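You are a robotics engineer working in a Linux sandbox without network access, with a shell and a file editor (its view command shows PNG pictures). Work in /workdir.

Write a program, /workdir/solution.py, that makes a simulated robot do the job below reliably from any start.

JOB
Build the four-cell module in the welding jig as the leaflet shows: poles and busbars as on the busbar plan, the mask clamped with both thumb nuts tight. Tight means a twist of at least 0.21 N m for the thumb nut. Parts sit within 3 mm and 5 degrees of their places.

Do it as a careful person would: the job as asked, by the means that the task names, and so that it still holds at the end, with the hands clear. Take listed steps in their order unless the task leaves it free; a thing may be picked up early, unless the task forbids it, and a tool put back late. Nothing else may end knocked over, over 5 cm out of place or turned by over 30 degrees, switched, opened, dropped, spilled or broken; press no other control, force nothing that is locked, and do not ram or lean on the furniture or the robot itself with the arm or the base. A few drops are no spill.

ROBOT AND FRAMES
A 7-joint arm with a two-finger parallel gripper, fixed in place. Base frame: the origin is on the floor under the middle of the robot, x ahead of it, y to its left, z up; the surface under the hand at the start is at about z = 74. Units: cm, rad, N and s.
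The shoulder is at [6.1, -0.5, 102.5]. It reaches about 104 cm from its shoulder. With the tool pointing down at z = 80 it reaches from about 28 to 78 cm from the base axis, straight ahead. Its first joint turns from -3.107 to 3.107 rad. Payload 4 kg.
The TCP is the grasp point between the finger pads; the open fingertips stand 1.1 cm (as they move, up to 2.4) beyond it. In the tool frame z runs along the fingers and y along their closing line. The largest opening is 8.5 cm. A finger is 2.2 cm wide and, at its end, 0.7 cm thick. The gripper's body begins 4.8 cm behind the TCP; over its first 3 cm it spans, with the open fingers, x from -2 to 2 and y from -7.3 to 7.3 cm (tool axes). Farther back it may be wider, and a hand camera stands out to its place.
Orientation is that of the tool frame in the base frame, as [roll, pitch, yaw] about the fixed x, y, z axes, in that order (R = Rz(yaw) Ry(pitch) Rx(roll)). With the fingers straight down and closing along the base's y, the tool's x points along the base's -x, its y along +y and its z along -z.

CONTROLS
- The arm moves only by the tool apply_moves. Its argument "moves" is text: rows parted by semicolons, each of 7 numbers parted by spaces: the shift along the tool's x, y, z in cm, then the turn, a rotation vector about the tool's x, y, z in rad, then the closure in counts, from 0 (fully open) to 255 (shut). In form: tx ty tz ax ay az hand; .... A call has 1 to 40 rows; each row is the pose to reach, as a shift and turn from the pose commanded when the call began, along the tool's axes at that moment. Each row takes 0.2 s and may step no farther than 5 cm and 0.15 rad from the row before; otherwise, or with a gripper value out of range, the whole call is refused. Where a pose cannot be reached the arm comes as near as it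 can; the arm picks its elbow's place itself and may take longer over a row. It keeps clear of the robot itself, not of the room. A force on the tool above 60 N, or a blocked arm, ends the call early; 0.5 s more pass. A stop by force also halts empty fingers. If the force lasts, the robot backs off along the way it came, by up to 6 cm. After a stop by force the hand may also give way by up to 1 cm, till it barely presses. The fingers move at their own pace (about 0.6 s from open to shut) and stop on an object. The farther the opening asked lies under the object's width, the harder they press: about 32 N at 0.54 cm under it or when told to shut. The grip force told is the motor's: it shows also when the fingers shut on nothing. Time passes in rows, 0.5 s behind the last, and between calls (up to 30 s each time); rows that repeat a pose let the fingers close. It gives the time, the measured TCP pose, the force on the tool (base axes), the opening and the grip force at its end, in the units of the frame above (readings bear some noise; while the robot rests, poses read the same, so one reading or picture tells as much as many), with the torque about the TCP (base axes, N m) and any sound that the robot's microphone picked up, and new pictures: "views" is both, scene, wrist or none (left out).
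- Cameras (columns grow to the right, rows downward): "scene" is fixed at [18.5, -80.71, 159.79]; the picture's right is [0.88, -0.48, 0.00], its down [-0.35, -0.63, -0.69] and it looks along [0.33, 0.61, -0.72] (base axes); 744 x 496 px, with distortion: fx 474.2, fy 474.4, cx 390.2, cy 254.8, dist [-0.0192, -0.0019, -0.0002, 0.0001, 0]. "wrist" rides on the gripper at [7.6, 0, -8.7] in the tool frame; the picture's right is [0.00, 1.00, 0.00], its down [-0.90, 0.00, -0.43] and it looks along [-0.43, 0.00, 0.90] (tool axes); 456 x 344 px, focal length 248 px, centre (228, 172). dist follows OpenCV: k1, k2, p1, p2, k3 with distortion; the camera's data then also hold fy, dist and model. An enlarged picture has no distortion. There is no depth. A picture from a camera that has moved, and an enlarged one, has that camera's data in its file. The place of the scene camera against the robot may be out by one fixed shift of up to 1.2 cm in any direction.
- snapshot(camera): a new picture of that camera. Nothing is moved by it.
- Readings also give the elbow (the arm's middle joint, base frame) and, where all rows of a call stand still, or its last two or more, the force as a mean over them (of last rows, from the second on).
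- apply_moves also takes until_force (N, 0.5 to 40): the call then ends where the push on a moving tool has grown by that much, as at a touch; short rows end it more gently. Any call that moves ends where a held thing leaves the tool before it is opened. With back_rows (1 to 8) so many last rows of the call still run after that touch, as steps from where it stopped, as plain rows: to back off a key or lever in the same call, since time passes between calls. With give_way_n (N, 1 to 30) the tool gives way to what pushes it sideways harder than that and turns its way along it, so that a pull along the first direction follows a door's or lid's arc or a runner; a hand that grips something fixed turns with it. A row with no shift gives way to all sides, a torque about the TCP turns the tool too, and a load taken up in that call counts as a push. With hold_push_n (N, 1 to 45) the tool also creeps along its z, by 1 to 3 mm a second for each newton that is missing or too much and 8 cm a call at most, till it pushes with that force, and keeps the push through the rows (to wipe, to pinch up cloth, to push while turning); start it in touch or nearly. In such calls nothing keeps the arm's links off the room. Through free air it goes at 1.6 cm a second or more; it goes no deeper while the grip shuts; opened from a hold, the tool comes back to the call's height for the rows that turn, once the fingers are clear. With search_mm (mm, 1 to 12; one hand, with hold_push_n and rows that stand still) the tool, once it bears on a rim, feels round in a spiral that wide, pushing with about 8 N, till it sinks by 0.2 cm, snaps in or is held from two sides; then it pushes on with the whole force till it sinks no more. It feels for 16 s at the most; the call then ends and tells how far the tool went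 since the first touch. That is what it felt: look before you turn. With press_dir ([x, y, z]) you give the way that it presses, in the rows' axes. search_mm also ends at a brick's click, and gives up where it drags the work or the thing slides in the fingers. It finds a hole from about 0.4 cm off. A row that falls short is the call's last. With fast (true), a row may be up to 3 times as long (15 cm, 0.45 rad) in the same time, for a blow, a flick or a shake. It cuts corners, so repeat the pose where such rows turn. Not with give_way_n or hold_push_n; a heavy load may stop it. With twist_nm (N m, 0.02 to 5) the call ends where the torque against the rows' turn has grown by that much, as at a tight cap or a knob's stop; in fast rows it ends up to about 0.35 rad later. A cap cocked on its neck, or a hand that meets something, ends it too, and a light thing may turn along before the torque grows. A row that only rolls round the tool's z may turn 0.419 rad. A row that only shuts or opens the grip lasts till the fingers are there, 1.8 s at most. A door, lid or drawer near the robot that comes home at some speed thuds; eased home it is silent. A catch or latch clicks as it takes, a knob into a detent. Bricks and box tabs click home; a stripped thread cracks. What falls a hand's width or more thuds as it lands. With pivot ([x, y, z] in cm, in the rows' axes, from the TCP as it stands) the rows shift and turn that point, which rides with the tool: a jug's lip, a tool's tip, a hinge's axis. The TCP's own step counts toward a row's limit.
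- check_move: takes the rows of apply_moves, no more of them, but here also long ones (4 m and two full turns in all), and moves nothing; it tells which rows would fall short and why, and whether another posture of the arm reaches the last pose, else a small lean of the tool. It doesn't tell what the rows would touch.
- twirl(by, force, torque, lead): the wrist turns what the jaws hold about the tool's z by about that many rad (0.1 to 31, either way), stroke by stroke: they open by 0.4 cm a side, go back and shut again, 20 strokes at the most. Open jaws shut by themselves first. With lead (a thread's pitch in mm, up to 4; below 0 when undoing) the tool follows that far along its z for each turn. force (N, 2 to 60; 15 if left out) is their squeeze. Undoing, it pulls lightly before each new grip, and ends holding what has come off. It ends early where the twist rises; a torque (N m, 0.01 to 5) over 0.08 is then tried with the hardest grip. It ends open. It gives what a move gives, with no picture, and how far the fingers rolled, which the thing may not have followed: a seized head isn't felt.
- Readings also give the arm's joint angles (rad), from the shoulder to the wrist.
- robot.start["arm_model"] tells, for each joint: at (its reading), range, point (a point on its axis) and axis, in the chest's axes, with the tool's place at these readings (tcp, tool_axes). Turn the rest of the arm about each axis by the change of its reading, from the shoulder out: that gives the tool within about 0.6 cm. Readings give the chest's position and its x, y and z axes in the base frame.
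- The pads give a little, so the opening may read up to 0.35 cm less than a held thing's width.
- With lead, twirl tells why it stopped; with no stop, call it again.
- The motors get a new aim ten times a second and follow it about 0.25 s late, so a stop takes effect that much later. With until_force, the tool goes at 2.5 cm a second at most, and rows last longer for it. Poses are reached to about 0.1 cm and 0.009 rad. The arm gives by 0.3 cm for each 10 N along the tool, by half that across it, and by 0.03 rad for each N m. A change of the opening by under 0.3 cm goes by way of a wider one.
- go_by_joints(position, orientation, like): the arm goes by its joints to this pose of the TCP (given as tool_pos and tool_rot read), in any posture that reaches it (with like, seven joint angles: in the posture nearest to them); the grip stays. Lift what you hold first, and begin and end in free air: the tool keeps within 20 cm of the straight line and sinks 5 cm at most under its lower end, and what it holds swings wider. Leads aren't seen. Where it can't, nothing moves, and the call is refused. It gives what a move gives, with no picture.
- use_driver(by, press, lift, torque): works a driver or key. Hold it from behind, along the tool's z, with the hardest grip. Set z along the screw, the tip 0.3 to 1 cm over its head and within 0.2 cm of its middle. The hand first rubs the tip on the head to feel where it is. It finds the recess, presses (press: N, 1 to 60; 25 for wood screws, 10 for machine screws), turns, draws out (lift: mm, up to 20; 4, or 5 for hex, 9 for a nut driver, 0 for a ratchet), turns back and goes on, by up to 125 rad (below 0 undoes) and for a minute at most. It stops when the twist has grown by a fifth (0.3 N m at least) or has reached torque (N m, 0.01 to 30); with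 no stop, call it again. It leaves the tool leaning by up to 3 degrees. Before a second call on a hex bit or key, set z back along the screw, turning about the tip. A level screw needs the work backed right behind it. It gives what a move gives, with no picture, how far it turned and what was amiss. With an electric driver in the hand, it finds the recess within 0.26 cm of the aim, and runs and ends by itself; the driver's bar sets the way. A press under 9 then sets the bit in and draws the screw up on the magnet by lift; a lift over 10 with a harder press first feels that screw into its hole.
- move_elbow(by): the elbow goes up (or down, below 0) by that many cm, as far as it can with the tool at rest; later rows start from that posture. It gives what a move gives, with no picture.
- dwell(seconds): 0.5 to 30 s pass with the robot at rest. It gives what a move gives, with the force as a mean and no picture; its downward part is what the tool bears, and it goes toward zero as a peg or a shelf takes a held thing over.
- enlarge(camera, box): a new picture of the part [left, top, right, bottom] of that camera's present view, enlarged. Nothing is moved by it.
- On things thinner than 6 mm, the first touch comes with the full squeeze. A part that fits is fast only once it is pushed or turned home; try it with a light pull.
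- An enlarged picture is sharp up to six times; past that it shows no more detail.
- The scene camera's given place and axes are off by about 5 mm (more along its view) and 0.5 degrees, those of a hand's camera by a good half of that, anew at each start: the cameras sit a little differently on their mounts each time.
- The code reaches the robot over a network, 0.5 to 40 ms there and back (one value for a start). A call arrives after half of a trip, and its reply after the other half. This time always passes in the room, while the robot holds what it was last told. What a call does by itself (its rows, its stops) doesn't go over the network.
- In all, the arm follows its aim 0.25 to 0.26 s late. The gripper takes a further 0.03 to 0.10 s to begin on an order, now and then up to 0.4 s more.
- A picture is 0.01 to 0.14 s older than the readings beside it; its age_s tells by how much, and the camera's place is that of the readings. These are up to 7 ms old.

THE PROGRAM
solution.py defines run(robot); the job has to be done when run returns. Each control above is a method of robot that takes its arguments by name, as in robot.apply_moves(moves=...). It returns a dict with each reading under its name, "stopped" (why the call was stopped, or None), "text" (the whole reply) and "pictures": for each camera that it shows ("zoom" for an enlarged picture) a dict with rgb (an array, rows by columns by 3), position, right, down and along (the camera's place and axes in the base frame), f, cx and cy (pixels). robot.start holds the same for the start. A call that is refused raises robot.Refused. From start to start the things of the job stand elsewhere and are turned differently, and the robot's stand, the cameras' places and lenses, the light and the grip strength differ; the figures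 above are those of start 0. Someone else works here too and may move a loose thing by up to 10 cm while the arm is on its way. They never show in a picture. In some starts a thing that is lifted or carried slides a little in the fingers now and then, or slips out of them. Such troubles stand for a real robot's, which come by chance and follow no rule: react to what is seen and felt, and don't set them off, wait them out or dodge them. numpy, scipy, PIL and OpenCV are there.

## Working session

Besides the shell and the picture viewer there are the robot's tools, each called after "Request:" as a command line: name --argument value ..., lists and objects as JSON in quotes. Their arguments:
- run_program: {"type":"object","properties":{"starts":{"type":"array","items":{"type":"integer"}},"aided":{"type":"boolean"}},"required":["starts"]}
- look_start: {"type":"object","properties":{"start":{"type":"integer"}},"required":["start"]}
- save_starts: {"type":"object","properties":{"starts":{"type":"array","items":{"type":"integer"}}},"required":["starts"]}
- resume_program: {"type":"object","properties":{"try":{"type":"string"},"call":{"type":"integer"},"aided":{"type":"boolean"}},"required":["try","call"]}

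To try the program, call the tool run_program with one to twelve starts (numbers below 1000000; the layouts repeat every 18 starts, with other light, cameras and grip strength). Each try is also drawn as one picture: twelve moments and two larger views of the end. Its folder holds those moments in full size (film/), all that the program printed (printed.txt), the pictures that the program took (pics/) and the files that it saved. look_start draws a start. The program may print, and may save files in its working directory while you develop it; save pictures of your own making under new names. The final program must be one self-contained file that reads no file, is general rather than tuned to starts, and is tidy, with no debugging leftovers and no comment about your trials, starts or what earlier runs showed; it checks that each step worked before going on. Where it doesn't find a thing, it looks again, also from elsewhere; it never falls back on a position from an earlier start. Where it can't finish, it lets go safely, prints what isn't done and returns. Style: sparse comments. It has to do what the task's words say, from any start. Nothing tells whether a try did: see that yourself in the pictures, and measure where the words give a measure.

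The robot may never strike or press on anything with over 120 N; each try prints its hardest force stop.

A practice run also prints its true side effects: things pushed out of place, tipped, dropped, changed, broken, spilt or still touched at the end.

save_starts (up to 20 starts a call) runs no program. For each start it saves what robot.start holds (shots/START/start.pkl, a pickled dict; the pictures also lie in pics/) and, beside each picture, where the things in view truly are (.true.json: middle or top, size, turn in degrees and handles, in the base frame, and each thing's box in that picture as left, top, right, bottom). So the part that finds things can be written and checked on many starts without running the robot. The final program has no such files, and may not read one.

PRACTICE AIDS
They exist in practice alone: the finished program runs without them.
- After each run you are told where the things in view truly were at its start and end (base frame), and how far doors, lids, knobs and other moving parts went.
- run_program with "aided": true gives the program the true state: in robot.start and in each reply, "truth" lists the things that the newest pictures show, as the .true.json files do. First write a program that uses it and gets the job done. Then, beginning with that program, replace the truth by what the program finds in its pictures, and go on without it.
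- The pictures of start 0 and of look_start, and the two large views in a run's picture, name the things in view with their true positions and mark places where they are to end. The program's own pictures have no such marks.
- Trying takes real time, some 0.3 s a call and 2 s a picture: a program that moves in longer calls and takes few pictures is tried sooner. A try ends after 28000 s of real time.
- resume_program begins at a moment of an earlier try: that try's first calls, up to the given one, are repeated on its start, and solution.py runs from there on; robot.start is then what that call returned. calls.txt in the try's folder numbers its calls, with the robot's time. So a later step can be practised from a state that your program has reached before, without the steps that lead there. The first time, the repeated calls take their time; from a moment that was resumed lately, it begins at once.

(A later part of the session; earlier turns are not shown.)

```bash
cd /workdir/dev; cat tools.py v.py x_dev.py t.sh
```

```text
import sys,pickle,importlib.util,glob
import numpy as np,cv2
np.set_printoptions(suppress=True,precision=3,linewidth=170)
src=''.join(open(f).read() for f in sorted(glob.glob('/workdir/dev/[a-w]_*.py')))
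open('/tmp/lib_all.py','w').write(src)
sys.path.insert(0,'/tmp')
from lib_all import *
import lib_all
def load(f,tag=None):
    return [View(d['pic'],d['width']) for d in pickle.load(open(f,'rb')) if tag is None or d['tag']==tag]
def ortho(v,c,w,h,res=0.03,u=-EY,up=EX,grid=1.0):
    # picture: right=u, up=up, centred at c
    a=(np.arange(int(w/res))+.5)*res-w/2; b=h/2-(np.arange(int(h/res))+.5)*res
    P=np.array(c,float)+a[None,:,None]*u+b[:,None,None]*up
    px,_=v.project(P); im=sample(v.rgb,px).copy(); im[~v.inside(px,0)]=0
    if grid:
        for k in np.arange(-int(w/2/grid),int(w/2/grid)+1):
            x=int((k*grid+w/2)/res); cv2.line(im,(x,0),(x,8 if k%5 else 16),(255,255,0),1)
        for k in np.arange(-int(h/2/grid),int(h/2/grid)+1):
            y=int((h/2-k*grid)/res); cv2.line(im,(0,y),(8 if k%5 else 16,y),(255,255,0),1)
    return im
def show(ims,cols=3,f='/tmp/a.png',sc=1):
    ims=[cv2.resize(i,None,fx=sc,fy=sc,interpolation=cv2.INTER_AREA if sc<1 else cv2.INTER_CUBIC) if sc!=1 else i for i in ims]
    w=max(i.shape[1] for i in ims);h=max(i.shape[0] for i in ims)
    M=np.zeros((h*(-(-len(ims)//cols)),w*cols,3),np.uint8)
    for k,i in enumerate(ims): M[k//cols*h:k//cols*h+i.shape[0],k%cols*w:k%cols*w+i.shape[1]]=i
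    cv2.imwrite(f,M[...,::-1])
def draw(v,bodies,scene=(),sc=2,crop=None):
    im=cv2.resize(v.rgb,None,fx=sc,fy=sc,interpolation=cv2.INTER_CUBIC)
    for b in bodies:
        e=Edges(b,v,list(scene)+[x for x in bodies if x not in scene],0.12)
        if not e.count: continue
        _,m,l=e.misses(0.06)
        for p,n,k in zip(e.pixels,e.normal,l):
            t=np.array([n[1],-n[0]])*1.5; c=(p+.5)*sc-.5
            cv2.line(im,tuple(((c-t)*16).astype(int)),tuple(((c+t)*16).astype(int)),(0,255,0) if k>.4 else (255,0,255),1,cv2.LINE_AA,4)
    return im
def fit_dims(make,P,free,body,views,scene=(),reaches=(0.4,0.25,0.15,0.1,0.1),slack=LEVEL,others=(),calibrate=False):
    P=dict(P); anchor=body.T.copy()
    for reach in reaches:
        body.shape=make(**P)
        if calibrate: fit([body]+list(others),views,scene,(reach,),slack,calibrate=True)
        E=[e for e in (Edges(body,v,scene,reach) for v in views) if e.count]
        D=[]
        for e in E:
            T=body.seen_from(e.view); base=outline(body.shape,T,e.view.eye)[0]
            D.append(np.stack([(outline(make(**{**P,k:P[k]+1e-5}),T,e.view.eye)[0]-base)[e.index]/1e-5 for k in free],2) if len(E)<4 else None) if len(E)<4 else None
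        if len(E)>=4:
            sh=[make(**{**P,k:P[k]+1e-5}) for k in free]; D=[]
            for e in E:
                T=body.seen_from(e.view); base=outline(body.shape,T,e.view.eye)[0]
                D.append(np.stack([(outline(s,T,e.view.eye)[0]-base)[e.index]/1e-5 for s in sh],2))
        for tol in reach*np.array([.7,.45,.3,.25,.25]):
            st=np.r_[slack**-2.,np.full(len(free),4.)]; H=np.diag(st); g=st*np.r_[offset(body.T,anchor,body.shape.middle),np.zeros(len(free))]
            ms=[]
            for e,d in zip(E,D):
                w,m,l=e.misses(tol); pull=e.pull(w); T=body.seen_from(e.view)
                fr=e.view.tool[:3,:3] if body.held else np.eye(3)
                J=np.hstack([pull@fr,np.cross(w-apply(T,body.shape.middle),pull)@fr,np.einsum('ni,nik->nk',pull@T[:3,:3],d)])
                W=e.weight*l**2/(.06**2+e.scale**2); H+=J.T@(J*W[:,None]); g+=J.T@(W*m); ms+=list(m[l>.3])
            s=-np.linalg.solve(H,g)
            body.T=shifted(turned(body.T,s[3:6],body.middle),s[:3])
            for k,x in zip(free,s[6:]): P[k]+=x
            for e,d in zip(E,D): e.points=e.points+d@s[6:]
    body.shape=make(**P); sd=np.sqrt(np.diag(np.linalg.inv(H)))[6:]
    print(', '.join(f'{k}={P[k]:.3f}({x:.3f})' for k,x in zip(free,sd)),'| rms %.3f n %d/%d'%(np.sqrt(np.mean(np.square(ms))),len(ms),sum(e.count for e in E)),body.T[:3,3],np.degrees(rotvec(body.T[:3,:3])))
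    return P
ALL={s.name:s for s in (TABLE,WALL,JIG,RACK,TRAY,LEAFLET,PLAN,CELL,PLATE,SEPARATOR,COVER,MASK,NUT,LINK,RED_BAR,BLACK_BAR)}
ALL.update({'flat cell':CELL,'insulating cover':COVER,'welding mask':MASK})
Z=lambda d:rot(np.radians(d)*EZ)
def world(k):
    View.fix,View.gain,border,L=pickle.load(open(f'/workdir/dev/world{k}.pkl','rb'))
    B=Bench(); B.border=border; B.fixtures=[]
    for n,T,s in L:
        b=Body(ALL[n],T); b.score=s; (B.loose if b.shape in STOCK else B.fixtures).append(b)
    B.table,B.jig,B.tray,B.rack=B.fixtures[:4]
    return B
def around(vs,p,r=9,n=6,px=200):
    out=[]
    for v in vs:
        u,d=v.project(np.array(p,float))
        if v.inside(u,0):
            h=r/d*v.f; M=np.array([[px/2/h,0,px/2-u[0]*px/2/h],[0,px/2/h,px/2-u[1]*px/2/h]]); out.append(cv2.warpAffine(v.rgb,M,(px,px),flags=cv2.INTER_CUBIC))
    return (out+[np.zeros((px,px,3),np.uint8)]*n)[:n]
def mkbody(t):
    b=Body(ALL[t[0]],t[1].copy(),t[2]); b.score=t[3]; b.width=t[4]; return b
def mkbench(s):
    View.fix,View.gain=s['fix'],s['gain']
    B=Bench(); B.border=s['border']; B.fixtures,B.loose,B.mounted=([mkbody(t) for t in s[k]] for k in ('fixtures','loose','mounted'))
    if len(B.fixtures)>3: B.table,B.jig,B.tray,B.rack=B.fixtures[:4]
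    return B,(s['held'] and mkbody(s['held']))
_tr={}
def trace(run):
    if run not in _tr: _tr[run]=pickle.load(open(glob.glob(f'/workdir/runs/{run}')[0]+'/trace.pkl','rb'))
    return _tr[run]
def tv(run,n):
    """view, bench, held at call n"""
    d=[v for v in trace(run)['views'] if v['n']>=n][0]
    pic=dict(d['pic']); pic['rgb']=cv2.imdecode(np.frombuffer(pic['rgb'],np.uint8),1)
    return (View(pic,d['width']),)+mkbench(d['state'])
def over(run,n,sc=1.3,plain=False):
    v,B,h=tv(run,n); bs=[b for b in B.scene() if b.shape is not TABLE]+([h] if h else [])
    im=draw(v,[] if plain else bs,bs,sc); cv2.putText(im,str(n),(3,15),0,.5,(255,255,0),1); return im
def topmap(B,extra=(),sc=4.2):
    im=np.full((int(85*sc),int(130*sc),3),255,np.uint8)
    px=lambda p:np.round(np.stack([(65-p[...,1])*sc,(100-p[...,0])*sc],-1)*16).astype(np.int32)
    cv2.polylines(im,[px(B.border)],True,(0,150,0),1,cv2.LINE_AA,4)
    for r in (72,):
        cv2.polylines(im,[px(np.array([[6.1,-.5,0]+r*heading(a) for a in np.linspace(-1.2,1.2,50)]))],False,(255,0,0),1,cv2.LINE_AA,4)
    C={CELL:(0,0,255),PLATE:(0,0,0),COVER:(255,120,0),NUT:(200,160,0),MASK:(150,0,150),RED_BAR:(255,0,0)}
    for b in B.scene()[1:]+list(extra):
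        for k in b.shape.blocks:
            P=apply(b.T,k[:3]+k[3:6]*np.array(list(itertools.product((1,-1),repeat=3))))
            cv2.polylines(im,[cv2.convexHull(px(P))],True,C.get(b.shape,(130,130,130)),1,cv2.LINE_AA,4)
    return im
class _R: pass
def mk(run,n):
    t=trace(run); r=_R(); am=t['start']['arm_model']
    r.start={'arm_model':am,'chest position':[0,0,102.48],'tool_pos':[45,0,110],'tool_rot':[PI,0,PI],'width':8.5,'joint angles':am['at']}
    S={v['n']:v['state'] for v in t['views']}; S.update(t['states']); k=max(k for k in S if k<=n)
    m=Builder(r); m.bench,m.held=mkbench(S[k]); m.arm.aim=S[k]['aim']; return m
def P_(T): return "%s r%s" % (T[:3, 3].round(2), np.round(np.degrees(rotvec(T[:3, :3])), 1))
import sys; sys.path.insert(0,'/workdir/dev')
from tools import *
a=sys.argv[1:]; sc=1.2; cols=3; plain=False; ims=[]
for x in a:
    if x.startswith('s='): sc=float(x[2:])
    elif x.startswith('c='): cols=int(x[2:])
    elif x=='p': plain=not plain
    elif '_' in x: run=x.replace('_','_start')
    else: ims.append(over(run,int(x),sc,plain))
show(ims,min(cols,len(ims)))


# ================= development tracing (not part of the final program)
import time as _time, pickle as _pickle, traceback as _tb
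np.set_printoptions(suppress=True, precision=2, linewidth=200)
_log = open("trace.txt", "w")
_st = dict(n=0, pic=0, depth=0, t=0.0)
def LOG(*a):
    print("%6.1f #%d" % (_st["t"], _st["n"]), " " * _st["depth"], *a, file=_log, flush=True)
def _p(T):
    return "%s r%s" % (T[:3, 3], np.round(np.degrees(rotvec(T[:3, :3])), 1))
_init = Arm.__init__
def _ai(s, robot):
    _st["start"] = dict(arm_model=robot.start["arm_model"], f=robot.start["pictures"]["wrist"]["f"]); _init(s, robot)
Arm.__init__ = _ai
_send = Arm.send
def _as(s, poses, grips=None, **o):
    r = _send(s, poses, grips, **o)
    if not r and not s.reply["stopped"]:
        LOG("SHORT", len(poses), _p(poses[-1]), "got", _p(s.measured()), s.reply["joint angles"], " | ".join(l for l in s.reply["text"].split("\n") if not l.startswith(("t:", "tool_", "ft_", "moment", "width", "grasp_f", "joint an", "chest"))))
    return r
Arm.send = _as
class _Robot:
    def __init__(s, r): s.r, s.start, s.Refused = r, r.start, r.Refused
    def __getattr__(s, name):
        def call(**k):
            _st["n"] += 1
            r = getattr(s.r, name)(**k)
            _st["t"] = r.get("t", _st["t"])
            if name in ("snapshot", "enlarge"):
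                _st["pic"] += 1
            else:
                opts = {a: b for a, b in k.items() if a != "moves"}
                if r.get("stopped") or "heard" in r["text"] or "reach" in r["text"] or name not in ("apply_moves", "dwell") or (opts and name != "dwell" and np.linalg.norm(r.get("ft_force", 0)) > 7):
                    txt = r["text"] if name not in ("apply_moves", "dwell") or (r.get("stopped") and not opts) or "reach" in r["text"] or "heard" in r["text"] else (r["stopped"] or "")[:90]
                    txt = " | ".join(l for l in txt.split("\n") if not l.startswith(("t:", "tool_", "ft_", "moment", "width", "grasp_f", "joint an", "elbow", "chest")))
                    LOG(name, opts, np.array(r.get("tool_pos", 0)), "F", np.array(r.get("ft_force", 0)), "w", r.get("width"), txt)
            return r
        return call
_views = []
def _wrap(cls, name, after=None, quiet=False):
    old = getattr(cls, name)
    def new(self, *a, **k):
        if not quiet: LOG(name, *[x.shape.name + _p(x.T) if isinstance(x, Body) else x.name if isinstance(x, Shape) else "" for x in a])
        _st["depth"] += not quiet
        t = _time.process_time()
        try:
            r = old(self, *a, **k)
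        except Trouble as e:
            if not getattr(e, "seen", 0): LOG("TROUBLE", name, e); e.seen = 1
            raise
        finally:
            _st["depth"] -= not quiet
        if after: after(self, r, *a)
        if quiet and _time.process_time() - t > 4: LOG(name, "cpu %.0f" % (_time.process_time() - t))
        return r
    setattr(cls, name, new)
def _b(b): return (b.shape.name, b.T.copy(), b.held, b.score, getattr(b, "width", 0))
def _state(m):
    B = m.bench
    return dict(fix=View.fix, gain=View.gain, border=B.border, fixtures=[_b(b) for b in B.fixtures], loose=[_b(b) for b in B.loose],
                mounted=[_b(b) for b in B.mounted], held=m.held and _b(m.held), aim=m.arm.aim, grip=m.arm.grip)
def _keep(m, v, *a):
    c = v.reported
    _views.append(dict(n=_st["n"], pic=dict(rgb=cv2.imencode(".jpg", v.rgb, [cv2.IMWRITE_JPEG_QUALITY, 97, cv2.IMWRITE_JPEG_SAMPLING_FACTOR, cv2.IMWRITE_JPEG_SAMPLING_FACTOR_444])[1].tobytes(), f=v.f, cx=v.centre[0] + .5, cy=v.centre[1] + .5, position=c[:3, 3], along=c[:3, 2], down=c[:3, 1]), width=v.opening, state=_state(m)))
_states = {}
def _mark(m, *a): _states[_st["n"]] = _state(m)
_wrap(Mover, "picture", _keep, True)
def _stock(m, r):
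    LOG("fix", _p(View.fix), "ground", m.bench.ground)
    for b in m.bench.scene(): LOG("  ", b.shape.name, _p(b.T), "%.2f" % b.score)
_wrap(Mover, "take_stock", _stock)
_wrap(Bench, "find_parts", None, True)
_seek = seek
def seek(shape, count, views, places, *a):
    t = _time.process_time(); r = _seek(shape, count, views, places, *a)
    if _st["n"] > 50 or len(r) < count: LOG("seek", shape.name, count, len(places), "tumbled" * bool(a[3:4] and a[3]), [_p(b.T) + " %.2f" % b.score for b in r], "cpu %.0f" % (_time.process_time() - t))
    return r
_wrap(Planner, "plan", lambda m, r, body, *a: LOG("plan final", r[2], "open %.1f/%.1f run %.1f lean %.2f/%.2f spin %.2f merit %.2f" % (r[0].opening, r[0].grip.width, r[0].run, lean(body.T @ r[0].grip.T), lean(r[1] @ r[0].grip.T), m.arm.spin(body.T @ r[0].grip.T), r[0].merit), "to", _p(r[1])), True)
_wrap(Bench, "confirm", lambda m, r, body, *a: LOG("confirm", body.shape.name, r, _p(body.T), "%.2f" % body.score), True)
def _hold(m, v, *a):
    P = inv(m.bench.jig.T) @ v.tool @ m.held.T
    LOG("hold", m.held.T[:3, 3], "pitch %.1f" % np.degrees(np.arctan2(m.held.T[0, 2], -m.held.T[2, 2])), "%.2f" % m.held.score, "jig", P[:3, 3], "up", np.degrees(P[:2, 2]), "yaw %.1f" % np.degrees(np.arctan2(P[1, 0], P[0, 0])), "w", m.arm.width, "F", m.arm.force)
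_wrap(Handler, "measure_hold", _hold, True)
for _n in ("take", "set_down", "put_aside", "lay_over"): _wrap(Handler, _n, _mark)
for _n in ("look_again", "search_table"): _wrap(Mover, _n, _mark)
_wrap(Handler, "let_go", lambda m, b, *a: LOG("left at", _p(inv(m.bench.jig.T) @ b.T)), True)
_wrap(Builder, "nut_gap", lambda m, r, nut, seat: LOG("nut gap %.2f score %.2f" % (r, nut.score), "tool", (inv(seat) @ m.arm.measured())[:3, 3]), True)
_wrap(Builder, "give_way", lambda m, r: LOG("give way", r), True)
for _n in ("feel_stud", "hover", "insert", "run_down", "clamp", "reach_for"): _wrap(Builder, _n, _mark)
_wrap(Builder, "lower", lambda m, r, seat, *a: LOG("lowered to %.2f" % m.height(seat)), True)
_wrap(Builder, "best_fit", lambda m, b, body, views, favour: LOG("inspect" if favour < 0.13 else "recheck", b.shape.name, _p(inv(body.seat) @ b.T), "%.2f ev %.0f views %d" % (b.score, b.evidence, len(views))), True)
_wrap(Builder, "inspect", None, True)
_wrap(Mover, "crossing", lambda m, r, up, down, bows, wanted: wanted > 2 and LOG("low route %.1f" % r[1], len(up), len(down), "top %.0f" % max(P[2, 3] for P in r[0])), True)
_wrap(Builder, "recover", None)
_wrap(Builder, "make_way", None)
_unt = Mover.untwist
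def _u(m):
    LOG("UNTWIST", m.arm.reply["joint angles"]); _unt(m); LOG("untwisted", m.arm.reply["joint angles"])
Mover.untwist = _u
_mount = Builder.do_step
def _f(m, *a):
    _mark(m); LOG("STEP", a[0], STEPS[a[0]][0].name, m.arm.reply["joint angles"])
    try: return _mount(m, *a)
    except Trouble as e:
        if not getattr(e, "seen", 0): LOG("TROUBLE mount", e); e.seen = 1
        raise
Builder.do_step = _f
_run = run
def run(robot):
    t = _time.time()
    try:
        _run(_Robot(robot))
    except Exception:
        LOG(_tb.format_exc()); print(_tb.format_exc()[-300:])
    finally:
        LOG("END real %.0f cpu %.0f" % (_time.time() - t, _time.process_time()))
        _pickle.dump(dict(views=_views, states=_states, start=_st.get("start")), open("trace.pkl", "wb"))
#!/bin/bash
# t.sh run_start 'from' 'to' [maxlines]
sed -n "/$2/,/$3/p" /workdir/runs/${1/_/_start}/trace.txt | sed 's/mean force: [^|]*| //; s/: the force on the tool.*//; s/apply_moves {.until_force.: /uf /; s/  */ /g; s/\[ /[/g; s/ \]/]/g; s/plan final/plan/' | grep -v -E "seek .*\[\] cpu|find_parts cpu" | uniq -f2 | cut -c1-${W:-170} | head -${4:-60}
```

```bash
cd /workdir/dev; W=190 ./t.sh 028_126 'STEP 2' 'STEP 3' 90; echo; W=190 ./t.sh 028_131 'STEP 2' 'STEP 3' 70
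```

```text
 203.4 #122 STEP 2 separator [-0.279, 0.646, -0.209, 1.122, 0.122, 1.386, -0.941]
 203.4 #122 plan True open 2.5/0.3 run 3.4 lean 0.02/0.00 spin -0.23 merit 2.48 to [61. -2.86 75.17] r[0. -0. 90.1]
 203.4 #122 take separator[64.48 15.2 74.78] r[1. -0.8 90.3] 
 203.4 #122 plan True open 2.5/0.3 run 3.4 lean 0.02/0.00 spin -0.23 merit 2.48 to [61. -2.86 75.17] r[0. -0. 90.1]
 207.6 #125 confirm separator True [64.68 15.2 74.78] r[0.1 -2.1 90.3] 0.57
 207.6 #126 confirm cell True [69.79 3.88 73.99] r[1. -1.5 59.1] 0.66
 207.6 #126 plan True open 2.5/0.3 run 3.4 lean 0.03/0.00 spin -0.22 merit 2.48 to [61. -2.86 75.17] r[0. -0. 90.1]
 212.6 #130 confirm separator True [64.55 15.22 74.78] r[1.1 -0.7 90.6] 0.73
 212.6 #130 confirm separator True [64.67 15.27 74.82] r[0.4 -2.2 90.4] 0.62
 218.0 #133 hover 
 218.0 #133 low route 3.5 13 9 top 106
 222.6 #136 hold [-0.21 -0.01 10.06] pitch 2.0 0.86 jig [-0.43 3.32 7.91] up [2.13 0.18] yaw 90.3 w 0.29 F [-0.2 -0.5 -0.6]
 222.6 #136 insert 
 225.3 #139 hold [-0.22 -0.01 10.06] pitch 1.7 0.89 jig [0.07 3.16 4.79] up [-0.36 -0.03] yaw 90.2 w 0.29 F [0.8 0.1 0.5]
 230.9 #142 uf 5.0} [60.89 -2.93 85.39] F [-1.4 0.6 0.7] w 0.29 stopped in row 5
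 230.9 #142 lowered to 0.16
 231.9 #144 hold [-0.01 -0.02 10.06] pitch -0.7 0.76 jig [0.24 3.08 0.2] up [-2.68 -0.05] yaw 90.2 w 0.29 F [-0.6 0.1 0.3]
 234.9 #146 left at [0.24 3.04 0.17] r[-2.1 -2.2 90.1]
 241.7 #151 inspect separator [0.02 -0.08 -0.04] r[-0.2 -0.1 0.1] 0.83 ev 88 views 2
 241.7 #151 STEP 3 separator [-0.019, 0.632, 0.112, 1.208, -0.07, 1.304, -2.091]

 198.4 #120 STEP 2 separator [-0.372, 0.546, -0.152, 1.297, 0.079, 1.302, -0.855]
 198.4 #120 plan True open 2.5/0.3 run 3.4 lean 0.02/0.00 spin -0.15 merit 2.48 to [55.98 -7.83 75.15] r[0.1 0.1 90.]
 198.4 #120 take separator[59.49 10.24 74.75] r[1.1 -0.9 90.2] 
 198.4 #120 plan True open 2.5/0.3 run 3.4 lean 0.02/0.00 spin -0.15 merit 2.48 to [55.98 -7.83 75.15] r[0.1 0.1 90.]
 202.4 #123 confirm separator True [59.58 10.22 74.76] r[0.7 -1.4 90.2] 0.75
 202.4 #124 confirm cell True [40.47 2.88 73.95] r[0. 0. -31.8] 0.83
 202.4 #124 confirm cell True [68.51 8.13 73.95] r[0. -0. 117.4] 0.50
 202.4 #124 plan True open 2.5/0.3 run 3.4 lean 0.02/0.00 spin -0.15 merit 2.48 to [55.98 -7.83 75.15] r[0.1 0.1 90.]
 207.3 #128 confirm separator True [59.51 10.26 74.77] r[1.6 -1. 90.1] 0.76
 207.3 #128 confirm separator True [59.51 10.25 74.76] r[1.3 -1.2 90.2] 0.81
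 212.7 #131 hover 
 212.7 #131 low route 3.5 13 9 top 106
 217.2 #134 hold [-0. 0.02 10.07] pitch 0.8 0.92 jig [0. 3.1 7.97] up [0.88 -0.39] yaw 89.7 w 0.27 F [0. -0.3 -0.7]
 217.2 #134 insert 
 219.7 #137 hold [0.03 0.02 10.06] pitch -0.2 0.92 jig [0.03 3.11 4.9] up [-1.02 -0.28] yaw 89.7 w 0.27 F [0.2 -0.1 -0.8]
 225.7 #140 uf 5.0} [55.89 -7.84 85.34] F [0.8 -1. 0.1] w 0.27 stopped in row 6
 225.7 #140 lowered to 0.13
 228.7 #142 left at [0.1 3.07 0.13] r[-0.8 -1. 89.8]
 235.5 #147 inspect separator [0.06 -0.08 0.14] r[-1.4 -0.4 -0.2] 0.85 ev 92 views 2
 235.5 #147 STEP 3 separator [-0.091, 0.536, 0.148, 1.382, -0.075, 1.232, -1.981]
```

```bash
cd /workdir/dev; W=170 ./t.sh 028_126 'STEP 3' 'STEP 4' 120 | awk 'NR<=100'; echo; W=170 ./t.sh 028_131 'STEP 3' 'does not go in' 50
```

```text
 241.7 #151 STEP 3 separator [-0.019, 0.632, 0.112, 1.208, -0.07, 1.304, -2.091]
 241.7 #151 plan True open 2.5/0.3 run 3.4 lean 0.02/0.00 spin -0.29 merit 2.47 to [61.01 -5.94 75.17] r[0. 0. -89.9]
 241.7 #151 take separator[64.54 19.02 74.77] r[1.1 1.1 -90.2] 
 241.7 #151 plan True open 2.5/0.3 run 3.4 lean 0.02/0.00 spin -0.29 merit 2.47 to [61.01 -5.94 75.17] r[0. 0. -89.9]
 247.6 #154 confirm separator True [64.62 19.21 74.8] r[2.5 1.3 -89.7] 0.45
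 247.6 #155 confirm cell True [69.72 3.87 73.97] r[1. -1. 59.] 0.64
 247.6 #155 plan True open 2.5/0.3 run 3.4 lean 0.04/0.00 spin -0.27 merit 2.47 to [61.01 -5.94 75.17] r[0. 0. -89.9]
 252.4 #159 confirm separator True [63.31 19.34 74.82] r[2.1 2.9 -89.7] 0.50
 252.4 #159 confirm separator True [63.3 19.66 74.86] r[2.4 5.5 -89.9] 0.43
 258.2 #162 hover 
 258.2 #162 low route 3.5 13 7 top 105
 263.0 #165 hold [0.12 -0.01 10.05] pitch -0.8 0.82 jig [0.06 0.1 7.73] up [-0.74 -0.24] yaw -89.9 w 0.27 F [-0.2 0. 0.5]
 263.0 #165 insert 
 265.7 #168 hold [0.07 -0.01 10.06] pitch 1.3 0.85 jig [0.14 0.05 4.97] up [1.87 -0.13] yaw -89.9 w 0.27 F [-0.2 -0.9 3.1]
 267.5 #171 hold [0.11 -0.01 10.06] pitch 0.5 0.85 jig [-0. -0.01 4.82] up [-0.96 -0.02] yaw -89.9 w 0.27 F [-0.7 0.5 0.9]
 268.9 #172 uf 5.0} [60.59 -5.98 90.07] F [-0.4 -0.4 1.1] w 0.27 stopped in row 4
 268.9 #172 lowered to 4.85
 269.9 #174 hold [0.08 -0.01 10.06] pitch 1.3 0.86 jig [-0.07 0.01 4.83] up [-0.19 -0.06] yaw -89.9 w 0.27 F [-0.1 0. 0.2]
 271.0 #175 give way False
 273.5 #179 hold [0.1 -0.01 10.06] pitch 1.3 0.86 jig [0.04 0.07 5.4] up [-0.15 -0.04] yaw -89.9 w 0.27 F [0. -0.6 0.5]
 276.0 #181 uf 5.75} [60.79 -5.92 90.06] F [-0.1 0. 0.1] w 0.27 stopped in row 5
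 276.0 #181 lowered to 4.84
 277.0 #183 hold [0.08 -0.01 10.06] pitch 0.9 0.87 jig [0.03 0.04 4.84] up [-0.31 -0.3] yaw -89.9 w 0.27 F [-0.1 0.2 1.8]
 278.1 #184 give way False
 280.6 #188 hold [0.14 -0.01 10.06] pitch 0.5 0.87 jig [-0.1 0.16 5.4] up [0.14 0.03] yaw -90.0 w 0.27 F [0.1 -0.3 -0.6]
 282.4 #191 hold [0.09 -0.01 10.06] pitch 1.3 0.87 jig [-0.14 0.15 5.31] up [0.88 0.04] yaw -90.0 w 0.27 F [0.3 -0.4 0.1]
 285.8 #194 uf 6.5} [60.81 -5.93 90.06] F [-0.3 0.3 0.6] w 0.27 stopped in row 6
 285.8 #194 lowered to 4.84
 286.8 #196 hold [0.08 -0.01 10.06] pitch 1.6 0.86 jig [0.09 0.14 4.83] up [0.08 -0.08] yaw -90.0 w 0.27 F [-0.1 1. 0.1]
 287.9 #197 give way False
 290.4 #201 hold [0.14 -0.01 10.06] pitch 0.5 0.87 jig [-0.04 -0.12 5.4] up [-0.94 -0.08] yaw -90.0 w 0.27 F [-0.3 0.4 -0.2]
 292.9 #203 uf 7.25} [60.59 -6.06 90.05] F [-0.6 0.1 0.7] w 0.27 stopped in row 5
 292.9 #203 lowered to 4.83
 293.9 #205 hold [0.09 -0.01 10.06] pitch 1.0 0.88 jig [-0.05 -0.08 4.81] up [-0.53 -0.04] yaw -90.0 w 0.27 F [0.3 -0.8 0.5]
 295.0 #206 give way False
 297.5 #210 hold [0.11 -0.01 10.06] pitch 0.6 0.86 jig [0.09 -0.02 5.3] up [-0.14 0.07] yaw -90.0 w 0.27 F [-0.2 -0.6 -1.3]
 300.3 #212 uf 8.0} [60.83 -5.95 90.1] F [0. 0.7 2.] w 0.27 stopped in row 7
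 300.3 #212 lowered to 4.88
 301.4 #214 hold [0.02 -0.01 10.06] pitch 1.7 0.85 jig [-0.01 0.03 4.86] up [0.87 0.05] yaw -90.0 w 0.27 F [-0.8 0.3 0.2]
 302.4 #215 give way False
 304.9 #219 hold [0.12 -0.01 10.06] pitch 0.5 0.86 jig [-0.08 -0.02 5.27] up [-0.98 -0.06] yaw -89.5 w 0.27 F [0. 0.1 0.6]
 307.7 #221 uf 8.75} [60.61 -5.91 90.04] F [-0.5 0.2 -0.8] w 0.27 stopped in row 7
 307.7 #221 lowered to 4.82
 308.7 #223 hold [0.12 -0.02 10.06] pitch 1.2 0.86 jig [0.06 0.1 4.8] up [-0.74 -0.13] yaw -89.4 w 0.27 F [-0.3 0.1 -0.1]
 309.8 #224 give way False
 312.3 #228 hold [0.07 -0.01 10.06] pitch 0.8 0.87 jig [-0.19 0.13 5.27] up [-0.05 0.13] yaw -90.3 w 0.27 F [0.6 0. -0.5]
 314.1 #231 hold [0.11 -0.01 10.06] pitch 0.9 0.85 jig [0.04 0.25 5.29] up [0.07 0.11] yaw -90.3 w 0.27 F [0.3 -0.2 -0.6]
 317.2 #233 uf 9.5} [60.79 -5.71 90.07] F [0. -0.4 0.2] w 0.27 stopped in row 8
 317.2 #233 lowered to 4.85
 318.3 #235 hold [0.17 -0.01 10.06] pitch -0.2 0.86 jig [0.04 0.38 4.87] up [-1.02 -0.16] yaw -89.9 w 0.27 F [-0.1 -1. 0.7]
 319.3 #236 give way False
 321.9 #240 hold [0.11 -0.01 10.06] pitch 0.9 0.85 jig [-0.21 -0.14 5.35] up [1.56 -0.21] yaw -89.4 w 0.27 F [-0.3 -0.1 -0.3]
 323.6 #243 hold [0.13 -0.01 10.06] pitch 0.7 0.85 jig [-0.02 -0.16 5.34] up [0.3 -0.06] yaw -89.9 w 0.27 F [0.2 0. -0.3]
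 326.8 #245 uf 10.25} [60.82 -6.29 90.08] F [-0.2 0.2 1.] w 0.27 stopped in row 8
 326.8 #245 lowered to 4.86
 327.8 #247 hold [0.09 -0.02 10.06] pitch 1.0 0.86 jig [-0.02 -0.26 4.85] up [0.22 0.18] yaw -89.8 w 0.27 F [-0.6 0.6 1.1]
 328.9 #248 give way False
 330.5 #250 TROUBLE insert the separator does not go in
 330.5 #250 recover 
 330.5 #250 put_aside
 330.5 #250 set_down 
 335.3 #253 hold [0.12 -0.02 10.06] pitch -0.0 0.82 jig [-15.08 10.54 2.92] up [0.26 -0.04] yaw -83.5 w 0.27 F [0.8 0.1 -0.2]
 338.8 #255 uf 3} [46.06 4.82 84.48] F [0.3 0.1 0.9] w 0.27 stopped in row 4
 342.1 #257 left at [-14.99 10.79 -0.75] r[-0.8 0.7 -83.7]
 342.1 #257 look_again 
 363.1 #274 confirm cell True [47.06 -6.43 73.97] r[0. 0. -56.9] 0.64
 363.1 #274 confirm cell True [69.65 3.57 73.97] r[0. -0. 59.7] 0.57
 363.1 #274 confirm mask True [72.56 -14.13 73.97] r[-0. 0. -84.4] 0.73
 363.1 #274 STEP 3 separator [-0.576, 0.654, -0.888, 1.419, 0.56, 1.225, 1.733]
 363.1 #274 plan True open 2.5/0.3 run 3.4 lean 0.02/0.00 spin -0.01 merit 2.54 to [61.01 -5.94 75.17] r[0. 0. -89.9]
 363.1 #274 take separator[46. 4.83 74.02] r[-0.8 0.7 -83.6] 
 363.1 #274 plan True open 2.5/0.3 run 3.4 lean 0.02/0.00 spin -0.01 merit 2.54 to [61.01 -5.94 75.17] r[0. 0. -89.9]
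 369.9 #277 confirm separator False [46. 4.83 74.02] r[-0.8 0.7 -83.6] 0.00
 369.9 #277 TROUBLE take the separator is no longer where it was
 369.9 #277 recover 
 369.9 #277 look_again 
 389.6 #294 confirm cell True [47.02 -6.46 74.04] r[-0.3 -0.6 -56.4] 0.62
 389.6 #294 confirm separator False [46. 4.83 74.02] r[-0.8 0.7 -83.6] 0.00
 389.6 #294 STEP 3 separator [-0.73, 0.379, -1.176, 1.899, 0.445, 1.038, 1.696]
 389.6 #294 plan True open 2.5/0.3 run 3.4 lean 0.02/0.00 spin -0.36 merit 2.51 to [61.01 -5.94 75.17] r[0. 0. -89.9]
 389.6 #294 take separator[64.66 22.64 74.81] r[1.1 -0.2 -90.] 
 389.6 #294 plan True open 2.5/0.3 run 3.4 lean 0.02/0.00 spin -0.36 merit 2.51 to [61.01 -5.94 75.17] r[0. 0. -89.9]
 399.6 #297 confirm separator True [64.77 22.72 74.83] r[1.8 -0.5 -89.7] 0.50
 399.6 #297 plan True open 2.5/0.3 run 3.4 lean 0.03/0.00 spin -0.36 merit 2.51 to [61.01 -5.94 75.17] r[0. 0. -89.9]
 404.7 #301 confirm separator True [64.52 22.88 74.81] r[0.7 1.9 -89.9] 0.75
 404.7 #301 confirm separator True [64.52 22.88 74.78] r[1.2 1.4 -89.8] 0.69
 410.1 #304 hover 
 410.1 #304 low route 3.5 5 7 top 106
 414.9 #307 hold [-0.15 -0.01 10.06] pitch 0.9 0.87 jig [-0.24 0.06 7.89] up [0.99 0.12] yaw -89.8 w 0.27 F [-0.3 0.7 -0.3]
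 414.9 #307 insert 
 417.5 #310 hold [-0.14 -0.02 10.05] pitch 0.1 0.88 jig [-0.01 0.03 4.83] up [-0.71 0.18] yaw -89.8 w 0.27 F [0.5 -0.3 0.1]
 424.7 #313 uf 5.0} [61.03 -5.98 85.22] F [-0.2 -0.1 -0.2] w 0.27 stopped in row 8
 424.7 #313 lowered to -0.00
 428.3 #315 left at [-0.02 -0.05 -0.] r[0.2 -0.4 -89.9]
 435.2 #320 inspect separator [-0.01 0.05 -0.06] r[0.1 0.1 0.1] 0.84 ev 108 views 2
 435.2 #320 recheck separator [-0.05 -0.01 -0.03] r[0.1 0.3 -0.] 0.81 ev 69 views 2
 435.2 #320 STEP 4 separator [-0.033, 0.632, 0.14, 1.21, -0.086, 1.299, -2.028]

 235.5 #147 STEP 3 separator [-0.091, 0.536, 0.148, 1.382, -0.075, 1.232, -1.981]
 235.5 #147 plan True open 2.5/0.3 run 3.4 lean 0.03/0.00 spin -0.22 merit 2.48 to [55.98 -10.91 75.15] r[-0.1 0.1 -90.]
 235.5 #147 take separator[59.53 14.06 74.75] r[1.2 1.2 -90.1] 
 235.5 #147 plan True open 2.5/0.3 run 3.4 lean 0.03/0.00 spin -0.22 merit 2.48 to [55.98 -10.91 75.15] r[-0.1 0.1 -90.]
 241.3 #150 confirm separator True [59.63 14.03 74.77] r[1.6 0.6 -89.9] 0.75
 241.3 #151 confirm cell True [68.58 8.01 73.95] r[-0. 0. 119.4] 0.49
 241.3 #151 plan True open 2.5/0.3 run 3.4 lean 0.03/0.00 spin -0.22 merit 2.48 to [55.98 -10.91 75.15] r[-0.1 0.1 -90.]
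 245.9 #155 confirm separator True [59.51 14.07 74.8] r[0.6 2.1 -90.] 0.81
 245.9 #155 confirm separator True [59.51 14.06 74.77] r[1. 1.5 -90.] 0.85
 251.1 #158 hover 
 251.1 #158 low route 3.5 13 7 top 105
 255.8 #161 hold [0.01 0.02 10.07] pitch -0.0 0.93 jig [-0.05 -0.03 7.91] up [0.3 -0.22] yaw -90.0 w 0.27 F [0.1 0.2 -0.6]
 255.8 #161 insert 
 258.5 #164 hold [0.02 0.02 10.06] pitch -0.3 0.91 jig [-0. -0.02 4.85] up [-0.39 -0.] yaw -89.9 w 0.27 F [0.8 -0.9 -0.1]
 264.8 #167 uf 5.0} [55.93 -10.91 85.15] F [-0.4 -0.1 1.] w 0.27 stopped in row 7
 264.8 #167 lowered to -0.06
 267.8 #169 left at [-0.04 -0.05 -0.06] r[0.1 -0.3 -89.9]
 274.6 #174 inspect separator [-0.02 0.01 0.12] r[1. 0.3 -0.1] 0.85 ev 92 views 2
 274.6 #174 recheck separator [0.06 0.12 0.13] r[0.7 -0.5 0.2] 0.77 ev 70 views 2
 274.6 #174 STEP 4 separator [-0.129, 0.536, 0.143, 1.382, -0.082, 1.225, -1.922]
 274.6 #174 plan True open 2.5/0.3 run 3.4 lean 0.02/0.00 spin -0.30 merit 2.47 to [55.98 -13.99 75.15] r[-0.1 0.1 -90.]
 274.6 #174 take separator[59.56 17.76 74.77] r[0.9 0.7 -90.] 
 274.6 #174 plan True open 2.5/0.3 run 3.4 lean 0.02/0.00 spin -0.30 merit 2.47 to [55.98 -13.99 75.15] r[-0.1 0.1 -90.]
 280.4 #177 confirm separator True [59.65 17.83 74.78] r[1.8 0.4 -89.6] 0.74
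 280.4 #178 confirm cell True [68.53 8.1 73.95] r[0. -0. 118.9] 0.55
 280.4 #178 plan True open 2.5/0.3 run 3.4 lean 0.03/0.00 spin -0.29 merit 2.47 to [55.98 -13.99 75.15] r[-0.1 0.1 -90.]
 285.2 #182 confirm separator True [59.5 17.88 74.78] r[0.9 1.8 -90.] 0.77
 285.2 #182 confirm separator True [59.5 17.87 74.78] r[1.1 1.6 -90.1] 0.82
 290.6 #185 hover 
 290.6 #185 low route 3.5 5 9 top 107
 295.5 #188 hold [-0.67 0.03 11.25] pitch 5.0 0.74 jig [-0.6 -2.91 6.85] up [5.07 -0.25] yaw -90.5 w 0.34 F [0. -0.5 -0.2]
 295.5 #188 insert 
 297.8 #191 hold [-0.63 0.05 11.25] pitch 4.2 0.75 jig [-0.02 -2.91 4.85] up [-0.84 -0.44] yaw -90.2 w 0.34 F [0.2 -0.5 -0.3]
 299.6 #194 hold [-0.56 0.05 11.25] pitch 3.8 0.77 jig [0.03 -3.14 4.84] up [-0.19 0.14] yaw -90.3 w 0.34 F [0.1 -0.4 -0.9]
 301.1 #195 uf 5.0} [55.9 -14.06 91.17] F [0.2 -0.6 1.] w 0.34 stopped in row 5
 301.1 #195 lowered to 4.75
 302.1 #197 hold [-0.64 0.05 11.25] pitch 4.3 0.76 jig [0.05 -3.18 4.72] up [0.25 0.18] yaw -90.3 w 0.34 F [-0.8 0. 0.1]
 303.1 #198 give way False
 305.6 #202 hold [-0.61 0.05 11.25] pitch 4.0 0.79 jig [-0.13 -2.93 5.25] up [-0.31 -0.28] yaw -89.8 w 0.34 F [-0.2 -0.1 -0.2]
 307.3 #205 hold [-0.61 0.05 11.25] pitch 4.0 0.78 jig [-0.01 -2.99 5.22] up [-0.3 -0.27] yaw -89.7 w 0.34 F [-0.4 -0.7 -0.1]
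 310.3 #208 uf 5.75} [55.8 -13.87 91.14] F [-0.1 0.6 1.] w 0.34 stopped in row 5
 310.3 #208 lowered to 4.72
 311.3 #210 hold [-0.62 0.05 11.25] pitch 4.4 0.82 jig [0.06 -3.03 4.74] up [0.28 0.17] yaw -90.2 w 0.34 F [-0.6 0.5 1.2]
 312.3 #211 give way False
 314.8 #215 hold [-0.6 0.04 11.25] pitch 4.2 0.84 jig [0.06 -2.89 5.17] up [-0.13 -0.3] yaw -90.2 w 0.34 F [-0.3 0.1 0.9]
 317.3 #217 uf 6.5} [55.76 -13.88 91.12] F [-0.9 0.3 0.9] w 0.34 stopped in row 6
 317.3 #217 lowered to 4.70
 318.3 #219 hold [-0.54 0.04 11.26] pitch 3.6 0.82 jig [0.07 -2.9 4.7] up [-0.74 -0.28] yaw -90.2 w 0.34 F [-0.2 0.5 0.3]
 319.3 #220 give way False
 321.7 #224 hold [-0.61 0.03 11.25] pitch 4.2 0.85 jig [-0.02 -3.1 5.22] up [0.53 -0.12] yaw -89.7 w 0.34 F [0.5 -0.2 0.]
```

```bash
cd /workdir/dev; export OMP_NUM_THREADS=1; python3 v.py 028_126 159 174 p 174 p 028_131 188 197 p 197 s=1.3; grep -n "SEPARATOR\|WALL_TOP\|SLOT" d_shapes.py
```

```text
8:SLOT_SEATS = (3.08, 0.0, -3.08)
11:WALL_TOP, STACK_TOP, BOSS_TOP, PIN_TOP, STUD_TOP = 4.44, 11.0, 11.4, 12.0, 14.95
57:        s.block([k * 3.17, -9.43, 0], [k * 3.97, 9.43, WALL_TOP])
58:        s.block([-3.17, k * 8.49, 0], [3.17, k * 9.43, WALL_TOP])
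59:        s.paint(CREAM, [k * 3.5, -9, WALL_TOP], [k * 3.5, 9, WALL_TOP], EZ, 1)
60:        s.paint(CREAM, [-3, k * 8.96, WALL_TOP], [3, k * 8.96, WALL_TOP], EZ, 1)
61:        s.line([k * 3.97, -9.43, WALL_TOP], [k * 3.97, 9.43, WALL_TOP], EZ, k * EX, 0.1)
62:        s.line([-3.97, k * 9.43, WALL_TOP], [3.97, k * 9.43, WALL_TOP], EZ, k * EY, 0.1)
63:        s.line([-3.17, k * 8.49, WALL_TOP], [3.17, k * 8.49, WALL_TOP], EZ, -k * EY, 0.1)
65:            s.line([k * 3.97, m * 9.43, 0], [k * 3.97, m * 9.43, WALL_TOP], k * EX, m * EY, 0.1)
66:            s.line([k * 3.17, m * 5.95, WALL_TOP], [k * 3.17, m * 8.49, WALL_TOP], EZ, -k * EX, 0.1)
68:                s.block([k * 2.77, m * near, 0], [k * 3.17, m * far, WALL_TOP])
69:                s.line([k * 2.77, m * near, WALL_TOP], [k * 2.77, m * far, WALL_TOP], EZ, -k * EX, 0.08)
70:                s.line([k * 2.77, m * near, 0], [k * 2.77, m * near, WALL_TOP], -k * EX, -m * EY, 0.06, 0.5)
71:                s.line([k * 2.77, m * far, 0], [k * 2.77, m * far, WALL_TOP], -k * EX, m * EY, 0.06, 0.5)
231:CELL, PLATE, SEPARATOR = cell_shape(), plate_shape(), separator_shape()
238:STOCK = {CELL: 4, PLATE: 2, COVER: 1, SEPARATOR: 3, MASK: 1, NUT: 2, RED_BAR: 1, BLACK_BAR: 1, LINK: 3}
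```

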